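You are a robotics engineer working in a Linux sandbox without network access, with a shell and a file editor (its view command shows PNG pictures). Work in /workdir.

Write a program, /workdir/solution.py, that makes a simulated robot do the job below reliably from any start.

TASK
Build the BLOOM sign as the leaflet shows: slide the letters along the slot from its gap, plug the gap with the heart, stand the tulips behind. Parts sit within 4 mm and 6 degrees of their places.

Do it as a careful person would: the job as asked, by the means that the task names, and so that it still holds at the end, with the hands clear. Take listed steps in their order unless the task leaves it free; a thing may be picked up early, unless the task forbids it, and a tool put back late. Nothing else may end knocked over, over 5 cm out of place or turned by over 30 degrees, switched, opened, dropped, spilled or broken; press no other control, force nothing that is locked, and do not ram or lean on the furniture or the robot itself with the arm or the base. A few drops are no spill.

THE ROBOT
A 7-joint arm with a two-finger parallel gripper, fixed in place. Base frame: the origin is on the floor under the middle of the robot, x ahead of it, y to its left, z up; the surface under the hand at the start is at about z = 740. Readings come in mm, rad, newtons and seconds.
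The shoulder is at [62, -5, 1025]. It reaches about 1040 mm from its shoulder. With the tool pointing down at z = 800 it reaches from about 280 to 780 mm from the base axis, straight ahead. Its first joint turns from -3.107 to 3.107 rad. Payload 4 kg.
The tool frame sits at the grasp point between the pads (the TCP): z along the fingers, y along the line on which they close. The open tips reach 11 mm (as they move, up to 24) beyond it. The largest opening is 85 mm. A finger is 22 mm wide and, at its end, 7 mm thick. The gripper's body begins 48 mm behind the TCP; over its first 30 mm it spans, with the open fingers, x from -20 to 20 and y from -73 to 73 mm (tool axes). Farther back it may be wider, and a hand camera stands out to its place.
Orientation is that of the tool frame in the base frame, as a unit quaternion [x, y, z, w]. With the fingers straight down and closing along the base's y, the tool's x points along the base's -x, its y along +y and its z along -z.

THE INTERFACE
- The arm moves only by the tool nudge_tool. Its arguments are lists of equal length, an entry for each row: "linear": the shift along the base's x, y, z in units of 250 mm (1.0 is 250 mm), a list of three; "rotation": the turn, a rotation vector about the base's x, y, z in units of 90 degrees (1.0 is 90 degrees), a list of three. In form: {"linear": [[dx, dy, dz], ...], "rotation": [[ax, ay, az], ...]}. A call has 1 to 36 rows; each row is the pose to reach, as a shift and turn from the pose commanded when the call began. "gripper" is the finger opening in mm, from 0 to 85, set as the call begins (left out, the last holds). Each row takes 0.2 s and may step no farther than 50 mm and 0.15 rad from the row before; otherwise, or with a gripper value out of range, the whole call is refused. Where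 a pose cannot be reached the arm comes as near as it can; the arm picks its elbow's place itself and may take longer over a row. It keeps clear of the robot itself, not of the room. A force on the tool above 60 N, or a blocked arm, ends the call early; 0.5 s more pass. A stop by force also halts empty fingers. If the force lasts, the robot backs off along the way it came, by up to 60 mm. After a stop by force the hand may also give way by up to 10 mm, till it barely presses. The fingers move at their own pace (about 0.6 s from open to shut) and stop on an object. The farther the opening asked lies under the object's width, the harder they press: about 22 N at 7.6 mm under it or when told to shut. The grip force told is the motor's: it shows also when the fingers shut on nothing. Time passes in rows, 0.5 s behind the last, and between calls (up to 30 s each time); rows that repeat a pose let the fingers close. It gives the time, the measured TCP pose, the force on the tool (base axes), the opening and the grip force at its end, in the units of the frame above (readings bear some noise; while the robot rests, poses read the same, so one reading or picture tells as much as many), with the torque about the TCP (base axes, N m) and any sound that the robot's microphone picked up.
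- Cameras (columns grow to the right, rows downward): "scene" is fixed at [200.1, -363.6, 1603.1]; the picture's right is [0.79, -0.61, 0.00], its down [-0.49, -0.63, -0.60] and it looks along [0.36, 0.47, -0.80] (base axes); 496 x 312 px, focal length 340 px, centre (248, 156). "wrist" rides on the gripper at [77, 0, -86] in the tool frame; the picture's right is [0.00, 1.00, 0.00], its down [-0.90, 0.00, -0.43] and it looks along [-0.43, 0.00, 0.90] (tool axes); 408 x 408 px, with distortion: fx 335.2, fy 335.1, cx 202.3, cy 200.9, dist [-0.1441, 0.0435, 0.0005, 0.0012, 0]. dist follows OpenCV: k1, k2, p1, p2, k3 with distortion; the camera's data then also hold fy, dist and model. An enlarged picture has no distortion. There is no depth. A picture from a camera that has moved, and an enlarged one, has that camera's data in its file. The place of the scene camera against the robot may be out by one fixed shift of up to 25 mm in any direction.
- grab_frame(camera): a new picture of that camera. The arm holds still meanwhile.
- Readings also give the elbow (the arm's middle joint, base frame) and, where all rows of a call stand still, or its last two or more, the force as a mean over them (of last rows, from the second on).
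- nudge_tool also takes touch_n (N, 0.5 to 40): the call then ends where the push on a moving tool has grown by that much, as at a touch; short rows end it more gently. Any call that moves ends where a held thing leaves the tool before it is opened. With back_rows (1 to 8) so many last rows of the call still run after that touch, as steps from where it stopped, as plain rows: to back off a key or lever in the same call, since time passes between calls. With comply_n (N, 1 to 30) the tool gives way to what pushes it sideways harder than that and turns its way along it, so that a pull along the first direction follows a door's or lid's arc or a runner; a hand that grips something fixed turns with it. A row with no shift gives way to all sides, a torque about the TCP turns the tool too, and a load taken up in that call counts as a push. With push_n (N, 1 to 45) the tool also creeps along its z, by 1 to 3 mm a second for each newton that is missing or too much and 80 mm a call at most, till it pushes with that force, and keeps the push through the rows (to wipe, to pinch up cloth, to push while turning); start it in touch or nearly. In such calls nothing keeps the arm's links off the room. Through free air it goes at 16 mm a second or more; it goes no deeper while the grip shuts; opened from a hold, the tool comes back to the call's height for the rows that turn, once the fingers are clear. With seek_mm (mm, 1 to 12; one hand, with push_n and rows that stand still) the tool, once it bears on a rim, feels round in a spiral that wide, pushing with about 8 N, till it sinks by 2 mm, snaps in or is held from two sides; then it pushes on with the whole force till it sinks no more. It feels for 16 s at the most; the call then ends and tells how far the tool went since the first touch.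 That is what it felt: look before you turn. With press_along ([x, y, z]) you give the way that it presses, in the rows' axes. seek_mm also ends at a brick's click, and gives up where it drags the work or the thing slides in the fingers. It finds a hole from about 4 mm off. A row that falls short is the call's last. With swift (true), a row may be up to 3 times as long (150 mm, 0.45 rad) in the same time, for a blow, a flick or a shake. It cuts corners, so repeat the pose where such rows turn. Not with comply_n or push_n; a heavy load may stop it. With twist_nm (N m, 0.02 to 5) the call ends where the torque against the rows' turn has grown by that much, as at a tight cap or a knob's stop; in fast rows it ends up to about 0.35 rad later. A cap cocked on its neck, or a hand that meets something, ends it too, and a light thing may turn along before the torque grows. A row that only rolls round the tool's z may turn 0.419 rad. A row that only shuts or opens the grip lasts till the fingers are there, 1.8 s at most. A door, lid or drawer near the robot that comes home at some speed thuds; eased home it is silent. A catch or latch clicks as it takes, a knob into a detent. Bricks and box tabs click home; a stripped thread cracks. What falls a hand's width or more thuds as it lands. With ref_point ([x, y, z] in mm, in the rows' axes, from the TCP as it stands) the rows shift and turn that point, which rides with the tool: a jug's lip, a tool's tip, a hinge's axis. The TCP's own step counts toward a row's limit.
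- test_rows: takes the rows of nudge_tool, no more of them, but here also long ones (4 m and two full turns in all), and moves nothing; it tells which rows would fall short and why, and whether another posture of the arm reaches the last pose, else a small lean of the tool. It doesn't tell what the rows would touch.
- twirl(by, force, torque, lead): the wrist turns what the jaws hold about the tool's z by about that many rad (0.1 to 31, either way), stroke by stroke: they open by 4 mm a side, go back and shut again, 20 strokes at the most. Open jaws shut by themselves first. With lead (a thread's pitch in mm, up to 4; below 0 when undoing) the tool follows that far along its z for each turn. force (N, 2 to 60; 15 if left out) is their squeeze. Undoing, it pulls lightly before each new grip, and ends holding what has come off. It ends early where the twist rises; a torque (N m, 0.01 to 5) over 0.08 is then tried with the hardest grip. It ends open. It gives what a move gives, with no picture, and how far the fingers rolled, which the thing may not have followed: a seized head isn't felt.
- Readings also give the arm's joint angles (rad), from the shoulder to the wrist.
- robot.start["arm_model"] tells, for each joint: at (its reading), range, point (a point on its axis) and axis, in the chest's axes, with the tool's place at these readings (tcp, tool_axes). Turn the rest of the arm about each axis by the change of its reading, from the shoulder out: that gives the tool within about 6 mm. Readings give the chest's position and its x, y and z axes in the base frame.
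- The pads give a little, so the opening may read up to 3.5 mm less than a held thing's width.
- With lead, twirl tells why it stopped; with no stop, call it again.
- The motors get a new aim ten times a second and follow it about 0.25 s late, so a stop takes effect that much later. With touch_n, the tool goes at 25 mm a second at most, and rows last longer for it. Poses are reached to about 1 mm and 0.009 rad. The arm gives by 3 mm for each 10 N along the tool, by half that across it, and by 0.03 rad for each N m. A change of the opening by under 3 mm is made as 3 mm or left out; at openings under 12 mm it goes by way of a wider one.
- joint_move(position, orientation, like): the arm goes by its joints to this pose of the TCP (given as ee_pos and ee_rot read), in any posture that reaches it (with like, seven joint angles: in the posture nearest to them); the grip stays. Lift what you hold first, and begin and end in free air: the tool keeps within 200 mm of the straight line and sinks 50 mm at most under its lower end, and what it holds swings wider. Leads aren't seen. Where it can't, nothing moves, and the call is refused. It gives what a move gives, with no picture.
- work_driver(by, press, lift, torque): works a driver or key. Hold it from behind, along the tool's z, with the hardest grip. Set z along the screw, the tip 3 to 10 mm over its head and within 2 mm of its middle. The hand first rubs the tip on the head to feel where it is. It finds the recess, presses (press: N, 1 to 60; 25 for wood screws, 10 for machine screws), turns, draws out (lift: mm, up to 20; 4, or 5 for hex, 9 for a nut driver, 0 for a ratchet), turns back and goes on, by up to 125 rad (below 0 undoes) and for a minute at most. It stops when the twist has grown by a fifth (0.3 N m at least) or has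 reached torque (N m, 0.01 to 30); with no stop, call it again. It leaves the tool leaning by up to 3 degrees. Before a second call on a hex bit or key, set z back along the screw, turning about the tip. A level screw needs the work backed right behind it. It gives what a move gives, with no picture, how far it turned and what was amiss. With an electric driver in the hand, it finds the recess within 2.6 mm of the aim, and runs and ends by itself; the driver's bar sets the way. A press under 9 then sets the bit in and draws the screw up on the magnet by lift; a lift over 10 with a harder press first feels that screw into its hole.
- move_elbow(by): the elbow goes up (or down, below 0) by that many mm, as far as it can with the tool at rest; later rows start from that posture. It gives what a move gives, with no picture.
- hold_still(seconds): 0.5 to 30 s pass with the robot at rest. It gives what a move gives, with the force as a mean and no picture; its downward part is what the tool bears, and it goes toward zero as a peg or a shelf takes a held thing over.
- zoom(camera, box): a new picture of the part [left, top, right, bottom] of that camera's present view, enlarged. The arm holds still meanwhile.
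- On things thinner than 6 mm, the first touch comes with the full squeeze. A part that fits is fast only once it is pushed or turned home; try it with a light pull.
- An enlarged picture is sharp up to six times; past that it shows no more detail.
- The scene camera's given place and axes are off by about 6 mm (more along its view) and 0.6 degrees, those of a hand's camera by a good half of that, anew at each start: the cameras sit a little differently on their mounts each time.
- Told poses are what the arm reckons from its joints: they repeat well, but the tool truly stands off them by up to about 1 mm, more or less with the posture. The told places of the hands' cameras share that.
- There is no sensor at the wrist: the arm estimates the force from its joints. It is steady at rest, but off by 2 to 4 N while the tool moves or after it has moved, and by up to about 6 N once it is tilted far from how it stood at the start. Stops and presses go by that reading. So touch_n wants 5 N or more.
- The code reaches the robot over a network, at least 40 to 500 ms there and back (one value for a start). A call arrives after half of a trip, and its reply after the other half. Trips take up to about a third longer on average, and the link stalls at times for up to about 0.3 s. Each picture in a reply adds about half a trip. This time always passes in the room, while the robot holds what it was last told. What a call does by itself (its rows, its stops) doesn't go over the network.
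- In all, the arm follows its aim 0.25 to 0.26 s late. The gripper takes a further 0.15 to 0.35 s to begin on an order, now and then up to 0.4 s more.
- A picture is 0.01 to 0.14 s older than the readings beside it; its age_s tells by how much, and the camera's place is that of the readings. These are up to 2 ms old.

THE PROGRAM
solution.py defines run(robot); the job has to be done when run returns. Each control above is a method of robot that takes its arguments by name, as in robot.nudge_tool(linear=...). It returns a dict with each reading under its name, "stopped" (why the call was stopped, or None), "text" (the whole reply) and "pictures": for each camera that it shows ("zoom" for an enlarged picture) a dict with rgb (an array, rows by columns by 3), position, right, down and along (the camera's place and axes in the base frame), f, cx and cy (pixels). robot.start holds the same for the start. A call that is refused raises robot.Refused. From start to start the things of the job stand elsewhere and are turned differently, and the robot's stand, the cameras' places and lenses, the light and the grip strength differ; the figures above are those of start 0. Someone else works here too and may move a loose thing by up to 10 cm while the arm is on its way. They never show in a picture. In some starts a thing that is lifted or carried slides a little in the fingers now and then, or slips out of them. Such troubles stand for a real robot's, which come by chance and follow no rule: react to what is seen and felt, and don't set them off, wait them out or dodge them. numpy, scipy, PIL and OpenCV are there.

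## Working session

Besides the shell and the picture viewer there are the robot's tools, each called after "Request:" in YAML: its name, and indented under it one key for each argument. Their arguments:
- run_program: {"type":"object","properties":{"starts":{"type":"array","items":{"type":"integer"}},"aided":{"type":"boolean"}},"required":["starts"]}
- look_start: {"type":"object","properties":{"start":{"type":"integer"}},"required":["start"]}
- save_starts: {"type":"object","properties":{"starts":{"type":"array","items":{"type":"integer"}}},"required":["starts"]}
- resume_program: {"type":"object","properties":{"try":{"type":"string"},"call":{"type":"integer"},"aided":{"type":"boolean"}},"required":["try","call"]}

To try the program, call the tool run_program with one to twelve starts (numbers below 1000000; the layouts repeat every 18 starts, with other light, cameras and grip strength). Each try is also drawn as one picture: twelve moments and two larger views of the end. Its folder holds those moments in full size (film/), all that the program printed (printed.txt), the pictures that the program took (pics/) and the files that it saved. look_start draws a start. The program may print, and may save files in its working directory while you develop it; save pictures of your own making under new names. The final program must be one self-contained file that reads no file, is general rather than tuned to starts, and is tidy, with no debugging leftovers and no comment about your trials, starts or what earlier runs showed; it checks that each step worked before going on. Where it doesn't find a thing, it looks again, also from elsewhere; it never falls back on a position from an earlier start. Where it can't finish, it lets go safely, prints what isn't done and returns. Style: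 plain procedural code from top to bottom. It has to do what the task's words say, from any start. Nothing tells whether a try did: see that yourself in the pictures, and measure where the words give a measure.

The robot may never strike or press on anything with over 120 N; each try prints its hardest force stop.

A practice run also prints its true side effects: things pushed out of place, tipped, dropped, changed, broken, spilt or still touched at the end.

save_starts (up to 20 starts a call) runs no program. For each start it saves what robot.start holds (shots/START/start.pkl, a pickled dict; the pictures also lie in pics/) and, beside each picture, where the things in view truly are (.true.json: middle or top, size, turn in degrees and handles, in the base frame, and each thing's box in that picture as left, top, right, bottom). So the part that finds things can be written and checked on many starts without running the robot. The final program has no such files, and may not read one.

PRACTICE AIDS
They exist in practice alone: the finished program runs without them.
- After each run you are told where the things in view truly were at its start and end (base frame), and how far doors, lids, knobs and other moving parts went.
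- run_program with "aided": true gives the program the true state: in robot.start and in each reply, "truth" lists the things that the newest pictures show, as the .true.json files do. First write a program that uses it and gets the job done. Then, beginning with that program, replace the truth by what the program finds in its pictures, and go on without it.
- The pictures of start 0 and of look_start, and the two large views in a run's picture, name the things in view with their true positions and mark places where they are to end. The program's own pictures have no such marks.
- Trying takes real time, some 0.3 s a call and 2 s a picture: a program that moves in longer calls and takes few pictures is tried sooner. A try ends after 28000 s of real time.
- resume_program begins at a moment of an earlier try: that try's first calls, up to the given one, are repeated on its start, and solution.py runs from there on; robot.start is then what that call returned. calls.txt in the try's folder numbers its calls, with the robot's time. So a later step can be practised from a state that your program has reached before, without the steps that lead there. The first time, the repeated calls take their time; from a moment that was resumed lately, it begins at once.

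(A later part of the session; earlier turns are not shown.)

View /workdir/v/a.png

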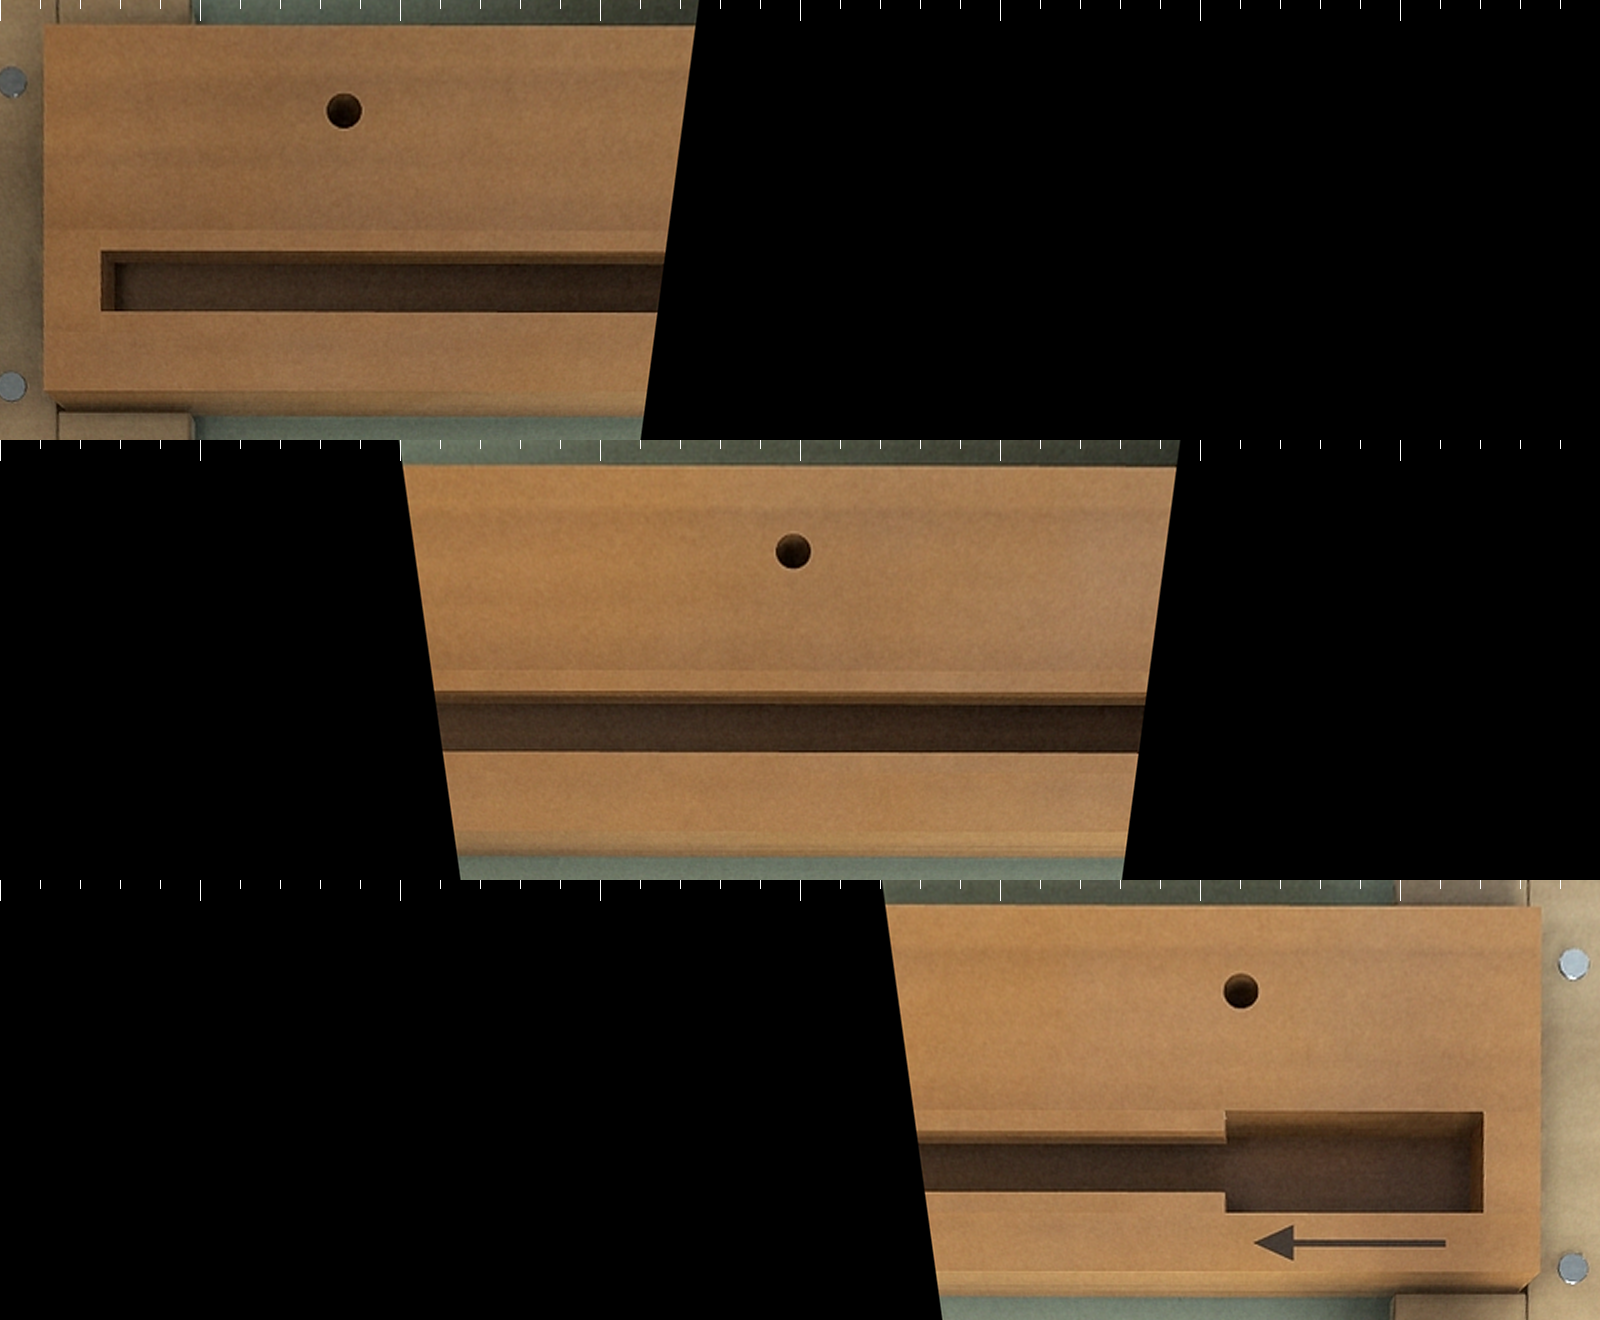

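```bash
cd /workdir; cat > lib0.py <<'E'
import numpy as np, cv2, pickle
from scipy.spatial.transform import Rotation as Rot
class S: pass
AX=np.array([60.,0,0])
def Rz(a): return Rot.from_euler('z',a).as_matrix()
FLIP=np.diag([1.,-1,-1])
def init(robot):
    S.robot=robot; S.last=robot.start
    S.p=np.array(robot.start['ee_pos'],float); S.R=Rot.from_quat(robot.start['ee_rot']).as_matrix()
def down(side,pitch=0):
    # side: direction of the tool's +x (camera); pitch>0: fingers lean toward that side
    return Rz(np.radians(side))@Rot.from_euler('y',-pitch,degrees=True).as_matrix()@FLIP
def wrap(a): return (a+np.pi)%(2*np.pi)-np.pi
def split(p,R,near=0):
    d=p-AX; az=np.arctan2(d[1],d[0]); Q=Rz(-az)@R; z=Q[:,2]
    c=np.cross([0,0,-1],z); n=np.linalg.norm(c); t=c*(np.arctan2(n,-z[2])/n if n>1e-9 else 0)
    x=Rot.from_rotvec(-t).apply(Q[:,0]); roll=near+wrap(np.arctan2(x[1],x[0])-near)
    return np.array([az,np.hypot(d[0],d[1]),p[2],t[0],t[1],roll])
def join(v):
    return AX+[v[1]*np.cos(v[0]),v[1]*np.sin(v[0]),v[2]], Rz(v[0])@Rot.from_rotvec([v[3],v[4],0]).as_matrix()@Rz(v[5])@FLIP
def rows(poses,**kw):
    while poses:
        a,poses=poses[:36],poses[36:]
        r=S.robot.nudge_tool(linear=[list((p-S.p)/250) for p,R in a],rotation=[list(Rot.from_matrix(R@S.R.T).as_rotvec()/(np.pi/2)) for p,R in a],**kw)
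        S.last=r
        if r['stopped']:
            print('STOP',r['stopped'],r['ee_pos'],r['force']); S.p=np.array(r['ee_pos'],float); S.R=Rot.from_quat(r['ee_rot']).as_matrix(); return r
        S.p,S.R=a[-1]
    return r
def travel(p,R,**kw):
    p=np.array(p,float)
    a=split(S.p,S.R,S.last['joint angles'][6]); b=split(p,R)
    n=1
    while True:
        P=[join(a+(b-a)*i/n) for i in range(n+1)]
        if all(np.linalg.norm(x[0]-y[0])<45 and Rot.from_matrix(x[1]@y[1].T).magnitude()<0.14 for x,y in zip(P,P[1:])): break
        n+=1
    return rows(P[1:]+P[-1:],**kw)
def goto(p,R=None,step=45,hold=1,**kw):
    p=np.array(p,float); R=S.R if R is None else R
    d=p-S.p; w=Rot.from_matrix(R@S.R.T).as_rotvec()
    n=max(1,int(np.ceil(max(np.linalg.norm(d)/step,np.linalg.norm(w)/0.14))))
    fr=[min(1,(i+1)/n) for i in range(n+hold)]
    return rows([(S.p+d*f,Rot.from_rotvec(w*f).as_matrix()@S.R) for f in fr],**kw)
def save(name,r):
    pickle.dump(r,open(name+'.pkl','wb'))
CAM=np.array([77,0,-86.]); ALONG=np.array([-0.4307,0,0.9025])
def view(t,side,pitch,dist):
    R=down(side,pitch); return np.array(t)-R@(CAM+ALONG*dist),R
def proj(p,X):
    d=X-p['position']; x=d@p['right']/(d@p['along']); y=d@p['down']/(d@p['along'])
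    if 'dist' in p:
        k1,k2,p1,p2,_=p['dist']; r=x*x+y*y; s=1+k1*r+k2*r*r
        x,y=x*s+2*p1*x*y+p2*(r+2*x*x),y*s+p1*(r+2*y*y)+2*p2*x*y
    return np.stack([p['f']*x+p['cx'],p.get('fy',p['f'])*y+p['cy']],-1)
def zoomc(k,cx=202,cy=201):
    h=int(204/k); return S.robot.zoom(camera='wrist',box=[cx-h,cy-h,cx+h,cy+h])
def zscene(X,w):
    u,v=proj(S.robot.start['pictures']['scene'],np.array(X,float)); h=w*312/496
    u=np.clip(u,w,496-w); v=np.clip(v,h,312-h)
    return S.robot.zoom(camera='scene',box=[int(u-w),int(v-h),int(u+w),int(v+h)])
E
cat lib0.py > solution.py; cat >> solution.py <<'E'
def run(robot):
    init(robot)
    T=robot.start['truth']
    for i,t in enumerate(T):
        if 'letter' not in t['name'] and 'heart' not in t['name']: continue
        c=np.array(t['centre']); az=np.degrees(np.arctan2(c[1],c[0]-60))
        sides=[t['yaw']+90*k for k in range(4)]
        sides=[s for s in sides if abs((s-az+180)%360-180)>(70 if np.hypot(c[0]-60,c[1])>600 else 0)]
        sides.sort(key=lambda s:(s-az+180)%360-180)
        for s in sides:
            pit=-25 if abs((s-az+180)%360-180)>70 else 0
            p,R=view(c,s,pit,300)
            travel([S.p[0],S.p[1],max(S.p[2],1000)],S.R)
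            travel([p[0],p[1],1000],R)
            r=travel(p,R)
            print(t['name'],s-t['yaw'],np.round(np.array(r['ee_pos'])-p,1),r['joint angles'])
            save('%s%d_%d'%(t['name'].split()[-1],i,s-t['yaw']),zoomc(3))
    for j,(s,g) in enumerate([(0,85),(45,40),(90,85),(135,8),(180,85),(-90,8)]):
        r=travel([520,60,950],down(s),gripper=g)
        save('hand%d'%j,zscene([520,60,1040],65))
        save('fing%d'%j,robot.grab_frame(camera='wrist'))
E
```

```text
(no output)
```

Request:
run_program:
  starts: [16]
  aided: true

```text
start 16: the program ran to its end; ended at 165 s after 93 calls; force stops 0; side effects: none; picture: runs/004_start16/film.png
truly, at the start (base frame, mm): sign letter b middle [466.0, -266.0, 782.0], turned -100.0 degrees; sign letter l middle [473.0, -65.0, 782.0], turned -120.0 degrees; sign letter o middle [495.0, 480.0, 781.0], turned 92.0 degrees; sign letter o middle [550.0, 377.0, 781.0], turned 29.0 degrees; sign letter m middle [782.0, -121.0, 782.0], turned -104.0 degrees; heart block middle [657.0, 415.0, 771.0], turned 75.0 degrees; red wooden tulip middle [703.0, 3.0, 751.0], turned -135.0 degrees; yellow wooden tulip middle [697.0, 258.0, 751.0], turned 124.0 degrees; purple wooden tulip middle [712.0, 139.0, 818.0], turned -90.0 degrees
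truly, at the end (base frame, mm): sign letter b middle [466.0, -266.0, 782.0], turned -100.0 degrees; sign letter l middle [473.0, -65.0, 782.0], turned -120.0 degrees; sign letter o middle [495.0, 480.0, 781.0], turned 92.0 degrees; sign letter o middle [550.0, 377.0, 781.0], turned 29.0 degrees; sign letter m middle [782.0, -121.0, 782.0], turned -104.0 degrees; heart block middle [657.0, 415.0, 771.0], turned 75.0 degrees; red wooden tulip middle [703.0, 3.0, 751.0], turned -135.0 degrees; yellow wooden tulip middle [697.0, 258.0, 751.0], turned 124.0 degrees; purple wooden tulip middle [712.0, 139.0, 818.0], turned -90.0 degrees; pink sign paint middle [950.0, -245.0, 787.0], turned -95.0 degrees; green sign paint middle [985.0, -310.0, 787.0], turned -75.0 degrees; blue sign paint middle [975.0, -190.0, 787.0], turned -115.0 degrees
sign letter b 270.0 [-0.6  0.1  0. ] [-0.457, 0.147, 0.581, 2.283, -0.792, 0.581, -1.658]
sign letter b 0.0 [-0.4  0.5 -0.1] [-0.435, 0.545, 0.4, 1.412, -0.216, 1.225, -0.894]
sign letter b 90.0 [-0.1 -0.2 -0.1] [-0.524, 0.592, 0.035, 1.295, -0.017, 1.255, 0.382]
sign letter b 180.0 [0.2 0.5 0. ] [-0.169, 0.504, -0.201, 1.712, 0.595, 1.103, 1.065]
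sign letter l 0.0 [-0.6 -0.3 -0.4] [-0.569, 0.41, 0.305, 1.883, -0.602, 1.108, -0.894]
sign letter l 90.0 [-0.2  0.3  0.2] [-0.178, 0.442, 0.031, 1.55, -0.017, 1.15, -0.309]
sign letter l 180.0 [-0.1  0.7 -0.1] [-0.265, 0.407, -0.312, 1.637, 0.136, 1.121, 0.96]
sign letter l 270.0 [-0.3  0.1  0. ] [-0.356, 0.005, -0.661, 2.424, 0.7, 0.51, 1.728]
sign letter o 180.0 [-0.4 -0.4 -0.5] [0.349, 0.595, -0.185, 1.552, -0.384, 0.841, -1.792]
sign letter o 90.0 [-0.2  0.7  0.3] [0.744, 0.752, -0.817, 1.504, 1.047, 1.211, 1.321]
sign letter o 270.0 [-0.1 -0.4 -0.4] [0.136, 0.918, -0.271, 0.922, -0.216, 1.412, -1.332]
sign letter o 90.0 [ 33.  -42.2  -0.1] [0.798, 1.082, -0.323, 0.513, 0.49, 1.73, 0.485]
sign letter o 180.0 [ 32.7 -42.4   0. ] [0.131, 0.517, -0.74, 1.784, 0.654, 0.817, 1.812]
sign letter m 0.0 [24.2 71.  -1.7] [-0.319, 1.075, 0.176, 0.515, -0.459, 1.424, -1.264]
sign letter m 180.0 [ -14.2 -108.6   -2.3] [-0.176, 1.075, 0.284, 0.518, -0.496, 1.395, -0.496]
sign letter m 270.0 [126.  -20.8  67. ] [-0.243, 1.18, 0.319, 0.031, -0.545, 1.772, -0.456]
heart block 180.0 [ 158.2 -393.4   -6.8] [-0.134, 1.077, 0.351, 0.555, -0.511, 1.417, -0.138]
heart block 90.0 [ 173.1 -416.9   -7.5] [-0.38, 1.377, -1.826, 0.986, 1.557, 1.765, 2.969]
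```

```bash
cd /workdir; cat > pk.py <<'E'
import sys,cv2,numpy as np,pickle
out,cols,sz=sys.argv[1],int(sys.argv[2]),int(sys.argv[3])
ims=[]
for f in sys.argv[4:]:
    r=pickle.load(open(f,'rb')); p=list(r['pictures'].values())[0] if 'pictures' in r else r
    im=p['rgb'][:,:,::-1].copy(); s=sz/max(im.shape[:2]); im=cv2.resize(im,None,fx=s,fy=s,interpolation=cv2.INTER_CUBIC if s>1 else cv2.INTER_AREA)
    cv2.putText(im,f.split('/')[-1][:-4],(3,14),0,0.5,(0,0,255),1); ims.append(im)
H=max(i.shape[0] for i in ims);W=max(i.shape[1] for i in ims)
ims=[cv2.copyMakeBorder(i,0,H-i.shape[0],0,W-i.shape[1],0) for i in ims]
while len(ims)%cols: ims.append(np.zeros((H,W,3),np.uint8))
cv2.imwrite(out,np.vstack([np.hstack(ims[i:i+cols]) for i in range(0,len(ims),cols)]))
E
R=runs/004_start16; python3 pk.py v/a.png 4 408 $R/b0*.pkl $R/l1*.pkl $R/o*.pkl $R/m*.pkl; python3 pk.py v/b.png 3 496 $R/hand*.pkl $R/fing[013].pkl
```

```text
(no output)
```

View /workdir/v/a.png

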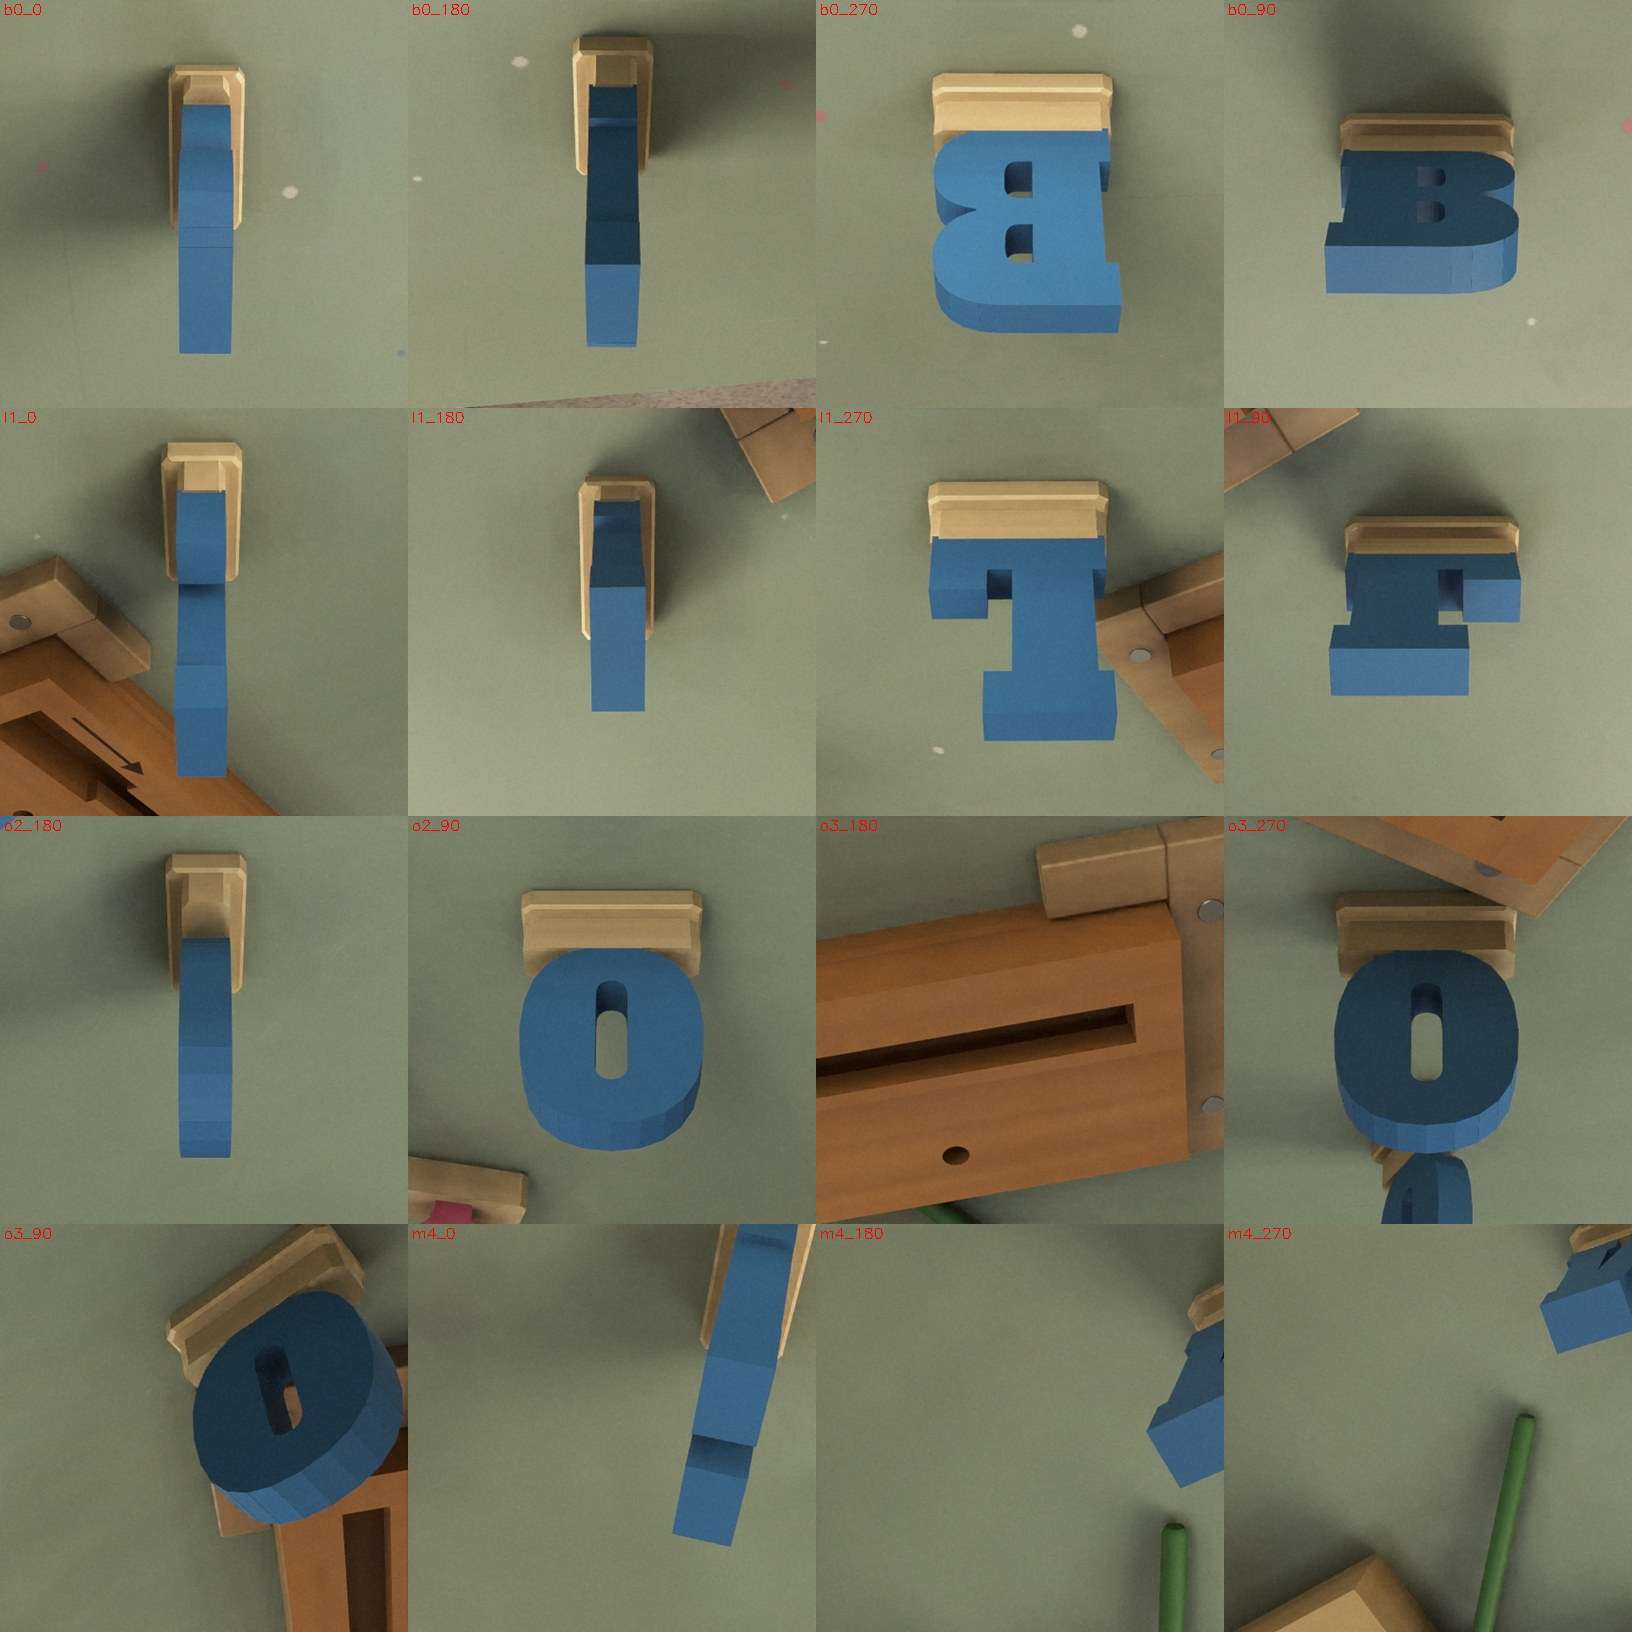

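```bash
cd /workdir; python3 - <<'E'
s=open('lib0.py').read()
s=s.replace("""        S.p,S.R=a[-1]
""","""        S.p,S.R=a[-1]
        if np.linalg.norm(S.p-r['ee_pos'])>8:
            print('SHORT',S.p,r['text']); S.p=np.array(r['ee_pos'],float); S.R=Rot.from_quat(r['ee_rot']).as_matrix(); return r
""")
s=s.replace("""    d=p-AX; az=""","""    d=p-310*R[:,2]-AX; az=""")
s=s.replace("""    return AX+[v[1]*np.cos(v[0]),v[1]*np.sin(v[0]),v[2]], Rz(v[0])@Rot.from_rotvec([v[3],v[4],0]).as_matrix()@Rz(v[5])@FLIP""",
"""    R=Rz(v[0])@Rot.from_rotvec([v[3],v[4],0]).as_matrix()@Rz(v[5])@FLIP
    return AX+[v[1]*np.cos(v[0])+310*R[0,2],v[1]*np.sin(v[0])+310*R[1,2],v[2]], R""")
s+='''
def reach(p,R): return np.linalg.norm(np.array(p)-310*R[:,2]-[60,0,1025])
def fly(p,R,z=1000,**kw):
    if reach(p,R)>708: print('too far',p,reach(p,R)); return None
    if S.p[2]<z-1: goto([S.p[0],S.p[1],z]) if reach([S.p[0],S.p[1],z],S.R)<700 else goto(S.p+[-50,0,z-S.p[2]])
    if reach([p[0],p[1],z],R)<700 and p[2]<z: travel([p[0],p[1],z],R,**kw)
    return travel(p,R,**kw)
'''
open('lib0.py','w').write(s)
E
cat lib0.py > solution.py; cat >> solution.py <<'E'
def run(robot):
    init(robot)
    T={t['name'].replace('sign letter ','').split()[0]:t for t in robot.start['truth']}
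    # calibration
    for j,s in enumerate([-150,-90,-30,30,90,150]):
        r=fly([600,40,960],down(s)); save('cal%d'%j,robot.grab_frame(camera='wrist')); save('calz%d'%j,zoomc(1.05))
        r=fly([600,40,900],down(s),z=900); save('cbl%d'%j,robot.grab_frame(camera='wrist'))
        pic=pickle.load(open('cbl%d.pkl'%j,'rb'))['pictures']['wrist']; u,v=proj(pic,np.array([614,40,770.]))
        save('cblz%d'%j,zoomc(5,int(u),int(v)))
    for n,sides in [('m',[183]),('heart',[177,87,-3]),('l',[171]),('b',[123]),('o',[180])]:
        t=T[n]; c=np.array(t['centre'])
        for s in sides:
            p,R=view(c,s,-35 if abs(s)>60 else 0,260)
            r=fly(p,R)
            if r is None: continue
            print(n,s,np.round(np.array(r['ee_pos'])-p,1),r['joint angles'])
            save('%s_%d'%(n,s),zoomc(3))
    c=np.array(T['yellow']['centre'])
    c=np.array(T['red']['centre']); fly(*view(c,0,25,260)); save('red0',zoomc(1.6));save('red1',zoomc(4))
    c=np.array(T['purple']['centre']); fly(*view(c,-170,-30,300)); save('pur0',zoomc(1.6));save('pur1',zoomc(4,202,260))
    for j,(s,g) in enumerate([(0,85),(45,40),(90,85),(135,8),(170,85),(-90,8)]):
        r=fly([520,60,950],down(s),gripper=g,z=950)
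        save('hand%d'%j,zscene([520,60,1040],65))
        save('fing%d'%j,robot.grab_frame(camera='wrist'))
    fly([700,-60,1000],down(0))
    r=goto([850,-60,1000]); print(r['text'])
    r=goto(S.p,hold=3); print(r['text'])
E
```

```text
(no output)
```

Request:
run_program:
  starts: [7]
  aided: true

```text
start 7: the program ran to its end; ended at 172 s after 110 calls; force stops 0; side effects: none; picture: runs/005_start7/film.png
truly, at the start (base frame, mm): sign letter b middle [665.0, -313.0, 782.0], turned -147.0 degrees; sign letter l middle [473.0, -132.0, 782.0], turned 81.0 degrees; sign letter o middle [620.0, 423.0, 781.0], turned -90.0 degrees; sign letter o middle [510.0, 357.0, 781.0], turned -40.0 degrees; sign letter m middle [730.0, -280.0, 782.0], turned 93.0 degrees; heart block middle [508.0, 24.0, 771.0], turned 87.0 degrees; red wooden tulip middle [783.0, -159.0, 751.0], turned -39.0 degrees; yellow wooden tulip middle [719.0, 64.0, 751.0], turned 83.0 degrees; purple wooden tulip middle [738.0, -47.0, 818.0], turned -79.0 degrees; slotted sign plinth middle [590.0, 40.0, 755.0], turned -90.0 degrees; drying block middle [736.0, -46.0, 755.0], turned -79.0 degrees
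truly, at the end (base frame, mm): sign letter b middle [665.0, -313.0, 782.0], turned -147.0 degrees; sign letter l middle [473.0, -132.0, 782.0], turned 81.0 degrees; sign letter o middle [620.0, 423.0, 781.0], turned -90.0 degrees; sign letter o middle [510.0, 357.0, 781.0], turned -40.0 degrees; sign letter m middle [730.0, -280.0, 782.0], turned 93.0 degrees; heart block middle [508.0, 24.0, 771.0], turned 87.0 degrees; red wooden tulip middle [783.0, -159.0, 751.0], turned -39.0 degrees; yellow wooden tulip middle [719.0, 64.0, 751.0], turned 83.0 degrees; purple wooden tulip middle [738.0, -47.0, 818.0], turned -79.0 degrees; drying block middle [736.0, -46.0, 755.0], turned -79.0 degrees; slotted sign plinth middle [590.0, 40.0, 755.0], turned -90.0 degrees; lettering brush middle [990.0, -80.0, 745.0], turned -84.0 degrees; sign leaflet middle [856.0, 273.0, 873.0], turned -79.0 degrees; blue sign paint middle [975.0, -290.0, 787.0], turned -115.0 degrees; pink sign paint middle [950.0, -345.0, 787.0], turned -95.0 degrees
 0.529, -0.091, 1.576, 0.056, 1.035, -0.147]
SHORT [ 360.48480202 -114.17934334  883.70210049] time_s: 98.5
ee_pos: [360.4, -114.1, 958.7]
ee_rot: [0.076, 0.951, -0.023, 0.298]
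force: [-0.6, -0.5, 1.0]
ft_torque: [0.17, 0.06, 0.12]
gripper_width: 85.2
grasp_force: 0.0
joint angles: [-0.66, -0.152, -0.044, 2.534, -0.93, 0.328, -1.859]
elbow: [6.0, 34.9, 1441.0]
out of reach, approached as far as the arm can: row 2 (row 2: joint 4 at its end (1 is at the shoulder); short by 36.0 mm and 0.0 rad)
joints allow a turn about the tool's z of: [1.222, -5.061]
chest position: [-0.0, -0.1, 1024.7]
chest axes: [[1.0, 0.0, 0.0], [0.0, 1.0, 0.0], [0.0, 0.0, 1.0]]
l 171 [-0.1  0.1 75. ] [-0.66, -0.152, -0.044, 2.534, -0.93, 0.328, -1.859]
b 123 [ 0.1  0.2 -0.3] [-0.632, 0.754, -0.754, 1.778, 1.431, 0.937, 1.23]
o 180 [-0.3 -0.2 -0. ] [0.511, 0.759, -0.979, 1.977, 1.442, 1.204, 0.869]
SHORT [ 850.  -60. 1000.] time_s: 170.3
ee_pos: [736.5, -59.9, 1000.2]
ee_rot: [1.0, -0.001, 0.003, 0.001]
force: [-1.3, -1.2, 1.7]
ft_torque: [0.26, -0.07, -0.07]
gripper_width: 8.0
grasp_force: 0.1
joint angles: [-0.093, 1.175, -0.592, 0.021, 0.588, 1.944, 0.079]
elbow: [444.9, -42.1, 1190.1]
out of reach, approached as far as the arm can: row 2 (row 2: joint 4 at its end (1 is at the shoulder); short by 38.0 mm and 0.0 rad)
joints allow a turn about the tool's z of: [3.142, -2.967]
chest position: [-0.0, -0.1, 1024.7]
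chest axes: [[1.0, 0.0, 0.0], [0.0, 1.0, 0.0], [0.0, 0.0, 1.0]]
time_s: 170.3
ee_pos: [736.5, -59.9, 1000.2]
ee_rot: [1.0, -0.001, 0.003, 0.001]
force: [-1.3, -1.2, 1.7]
ft_torque: [0.26, -0.07, -0.07]
gripper_width: 8.0
grasp_force: 0.1
joint angles: [-0.093, 1.175, -0.592, 0.021, 0.588, 1.944, 0.079]
elbow: [444.9, -42.1, 1190.1]
out of reach, approached as far as the arm can: row 2 (row 2: joint 4 at its end (1 is at the shoulder); short by 38.0 mm and 0.0 rad)
joints allow a turn about the tool's z of: [3.142, -2.967]
chest position: [-0.0, -0.1, 1024.7]
chest axes: [[1.0, 0.0, 0.0], [0.0, 1.0, 0.0], [0.0, 0.0, 1.0]]
time_s: 171.8
ee_pos: [736.3, -60.0, 1000.0]
ee_rot: [1.0, -0.001, 0.003, 0.001]
force: [-1.3, -1.2, 1.4]
mean force: [-1.11, -1.16, 1.45]
ft_torque: [0.26, -0.04, -0.04]
gripper_width: 8.0
grasp_force: 0.1
joint angles: [-0.091, 1.176, -0.59, 0.019, 0.588, 1.944, 0.079]
elbow: [444.9, -42.1, 1190.1]
joints allow a turn about the tool's z of: [3.142, -2.967]
chest position: [-0.0, -0.1, 1024.7]
chest axes: [[1.0, 0.0, 0.0], [0.0, 1.0, 0.0], [0.0, 0.0, 1.0]]
```

```bash
cd /workdir; R=runs/005_start7; head -60 $R/printed.txt | cut -c1-200 | grep -v chest; python3 pk.py v/a.png 4 408 $R/m_*.pkl $R/heart*.pkl $R/l_*.pkl $R/b_*.pkl $R/o_*.pkl $R/red*.pkl $R/pur*.pkl; python3 pk.py v/b.png 3 560 $R/hand*.pkl $R/fing[013].pkl
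```

```text
m 183 [-0.3  0.4 -0.6] [-0.613, 0.653, 0.075, 1.702, -1.004, 0.511, -1.599]
SHORT [394.23840619  29.9619925  872.70210049] time_s: 73.8
ee_pos: [396.2, 30.7, 937.4]
ee_rot: [0.024, 0.954, -0.01, 0.299]
force: [-2.0, -0.8, -0.8]
ft_torque: [0.16, -0.1, 0.06]
gripper_width: 85.2
grasp_force: 0.0
joint angles: [-1.077, -0.087, -1.192, 2.532, 0.623, 0.052, 2.339]
elbow: [31.2, 33.1, 1443.0]
out of reach, approached as far as the arm can: row 2 (row 2: joint 4 at its end (1 is at the shoulder); short by 23.0 mm and 0.0 rad)
joints allow a turn about the tool's z of: [6.283, -1.222]
heart 177 [ 2.   0.7 64.7] [-1.077, -0.087, -1.192, 2.532, 0.623, 0.052, 2.339]
heart 87 [-0.9 -0.5 -0.5] [0.436, 0.84, -0.288, 1.386, 0.658, 1.44, 0.578]
heart -3 [-0.2 -0.2  0.4] [-0.016, 0.529, -0.091, 1.576, 0.056, 1.035, -0.147]
SHORT [ 360.48480202 -114.17934334  883.70210049] time_s: 98.5
ee_pos: [360.4, -114.1, 958.7]
ee_rot: [0.076, 0.951, -0.023, 0.298]
force: [-0.6, -0.5, 1.0]
ft_torque: [0.17, 0.06, 0.12]
gripper_width: 85.2
grasp_force: 0.0
joint angles: [-0.66, -0.152, -0.044, 2.534, -0.93, 0.328, -1.859]
elbow: [6.0, 34.9, 1441.0]
out of reach, approached as far as the arm can: row 2 (row 2: joint 4 at its end (1 is at the shoulder); short by 36.0 mm and 0.0 rad)
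joints allow a turn about the tool's z of: [1.222, -5.061]
l 171 [-0.1  0.1 75. ] [-0.66, -0.152, -0.044, 2.534, -0.93, 0.328, -1.859]
b 123 [ 0.1  0.2 -0.3] [-0.632, 0.754, -0.754, 1.778, 1.431, 0.937, 1.23]
o 180 [-0.3 -0.2 -0. ] [0.511, 0.759, -0.979, 1.977, 1.442, 1.204, 0.869]
SHORT [ 850.  -60. 1000.] time_s: 170.3
ee_pos: [736.5, -59.9, 1000.2]
ee_rot: [1.0, -0.001, 0.003, 0.001]
force: [-1.3, -1.2, 1.7]
ft_torque: [0.26, -0.07, -0.07]
gripper_width: 8.0
grasp_force: 0.1
joint angles: [-0.093, 1.175, -0.592, 0.021, 0.588, 1.944, 0.079]
elbow: [444.9, -42.1, 1190.1]
out of reach, approached as far as the arm can: row 2 (row 2: joint 4 at its end (1 is at the shoulder); short by 38.0 mm and 0.0 rad)
joints allow a turn about the tool's z of: [3.142, -2.967]
time_s: 170.3
ee_pos: [736.5, -59.9, 1000.2]
ee_rot: [1.0, -0.001, 0.003, 0.001]
force: [-1.3, -1.2, 1.7]
ft_torque: [0.26, -0.07, -0.07]
gripper_width: 8.0
grasp_force: 0.1
joint angles: [-0.093, 1.175, -0.592, 0.021, 0.588, 1.944, 0.079]
elbow: [444.9, -42.1, 1190.1]
out of reach, approached as far as the arm can: row 2 (row 2: joint 4 at its end (1 is at the shoulder); short by 38.0 mm and 0.0 rad)
joints allow a turn about the tool's z of: [3.142, -2.967]
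time_s: 171.8
```

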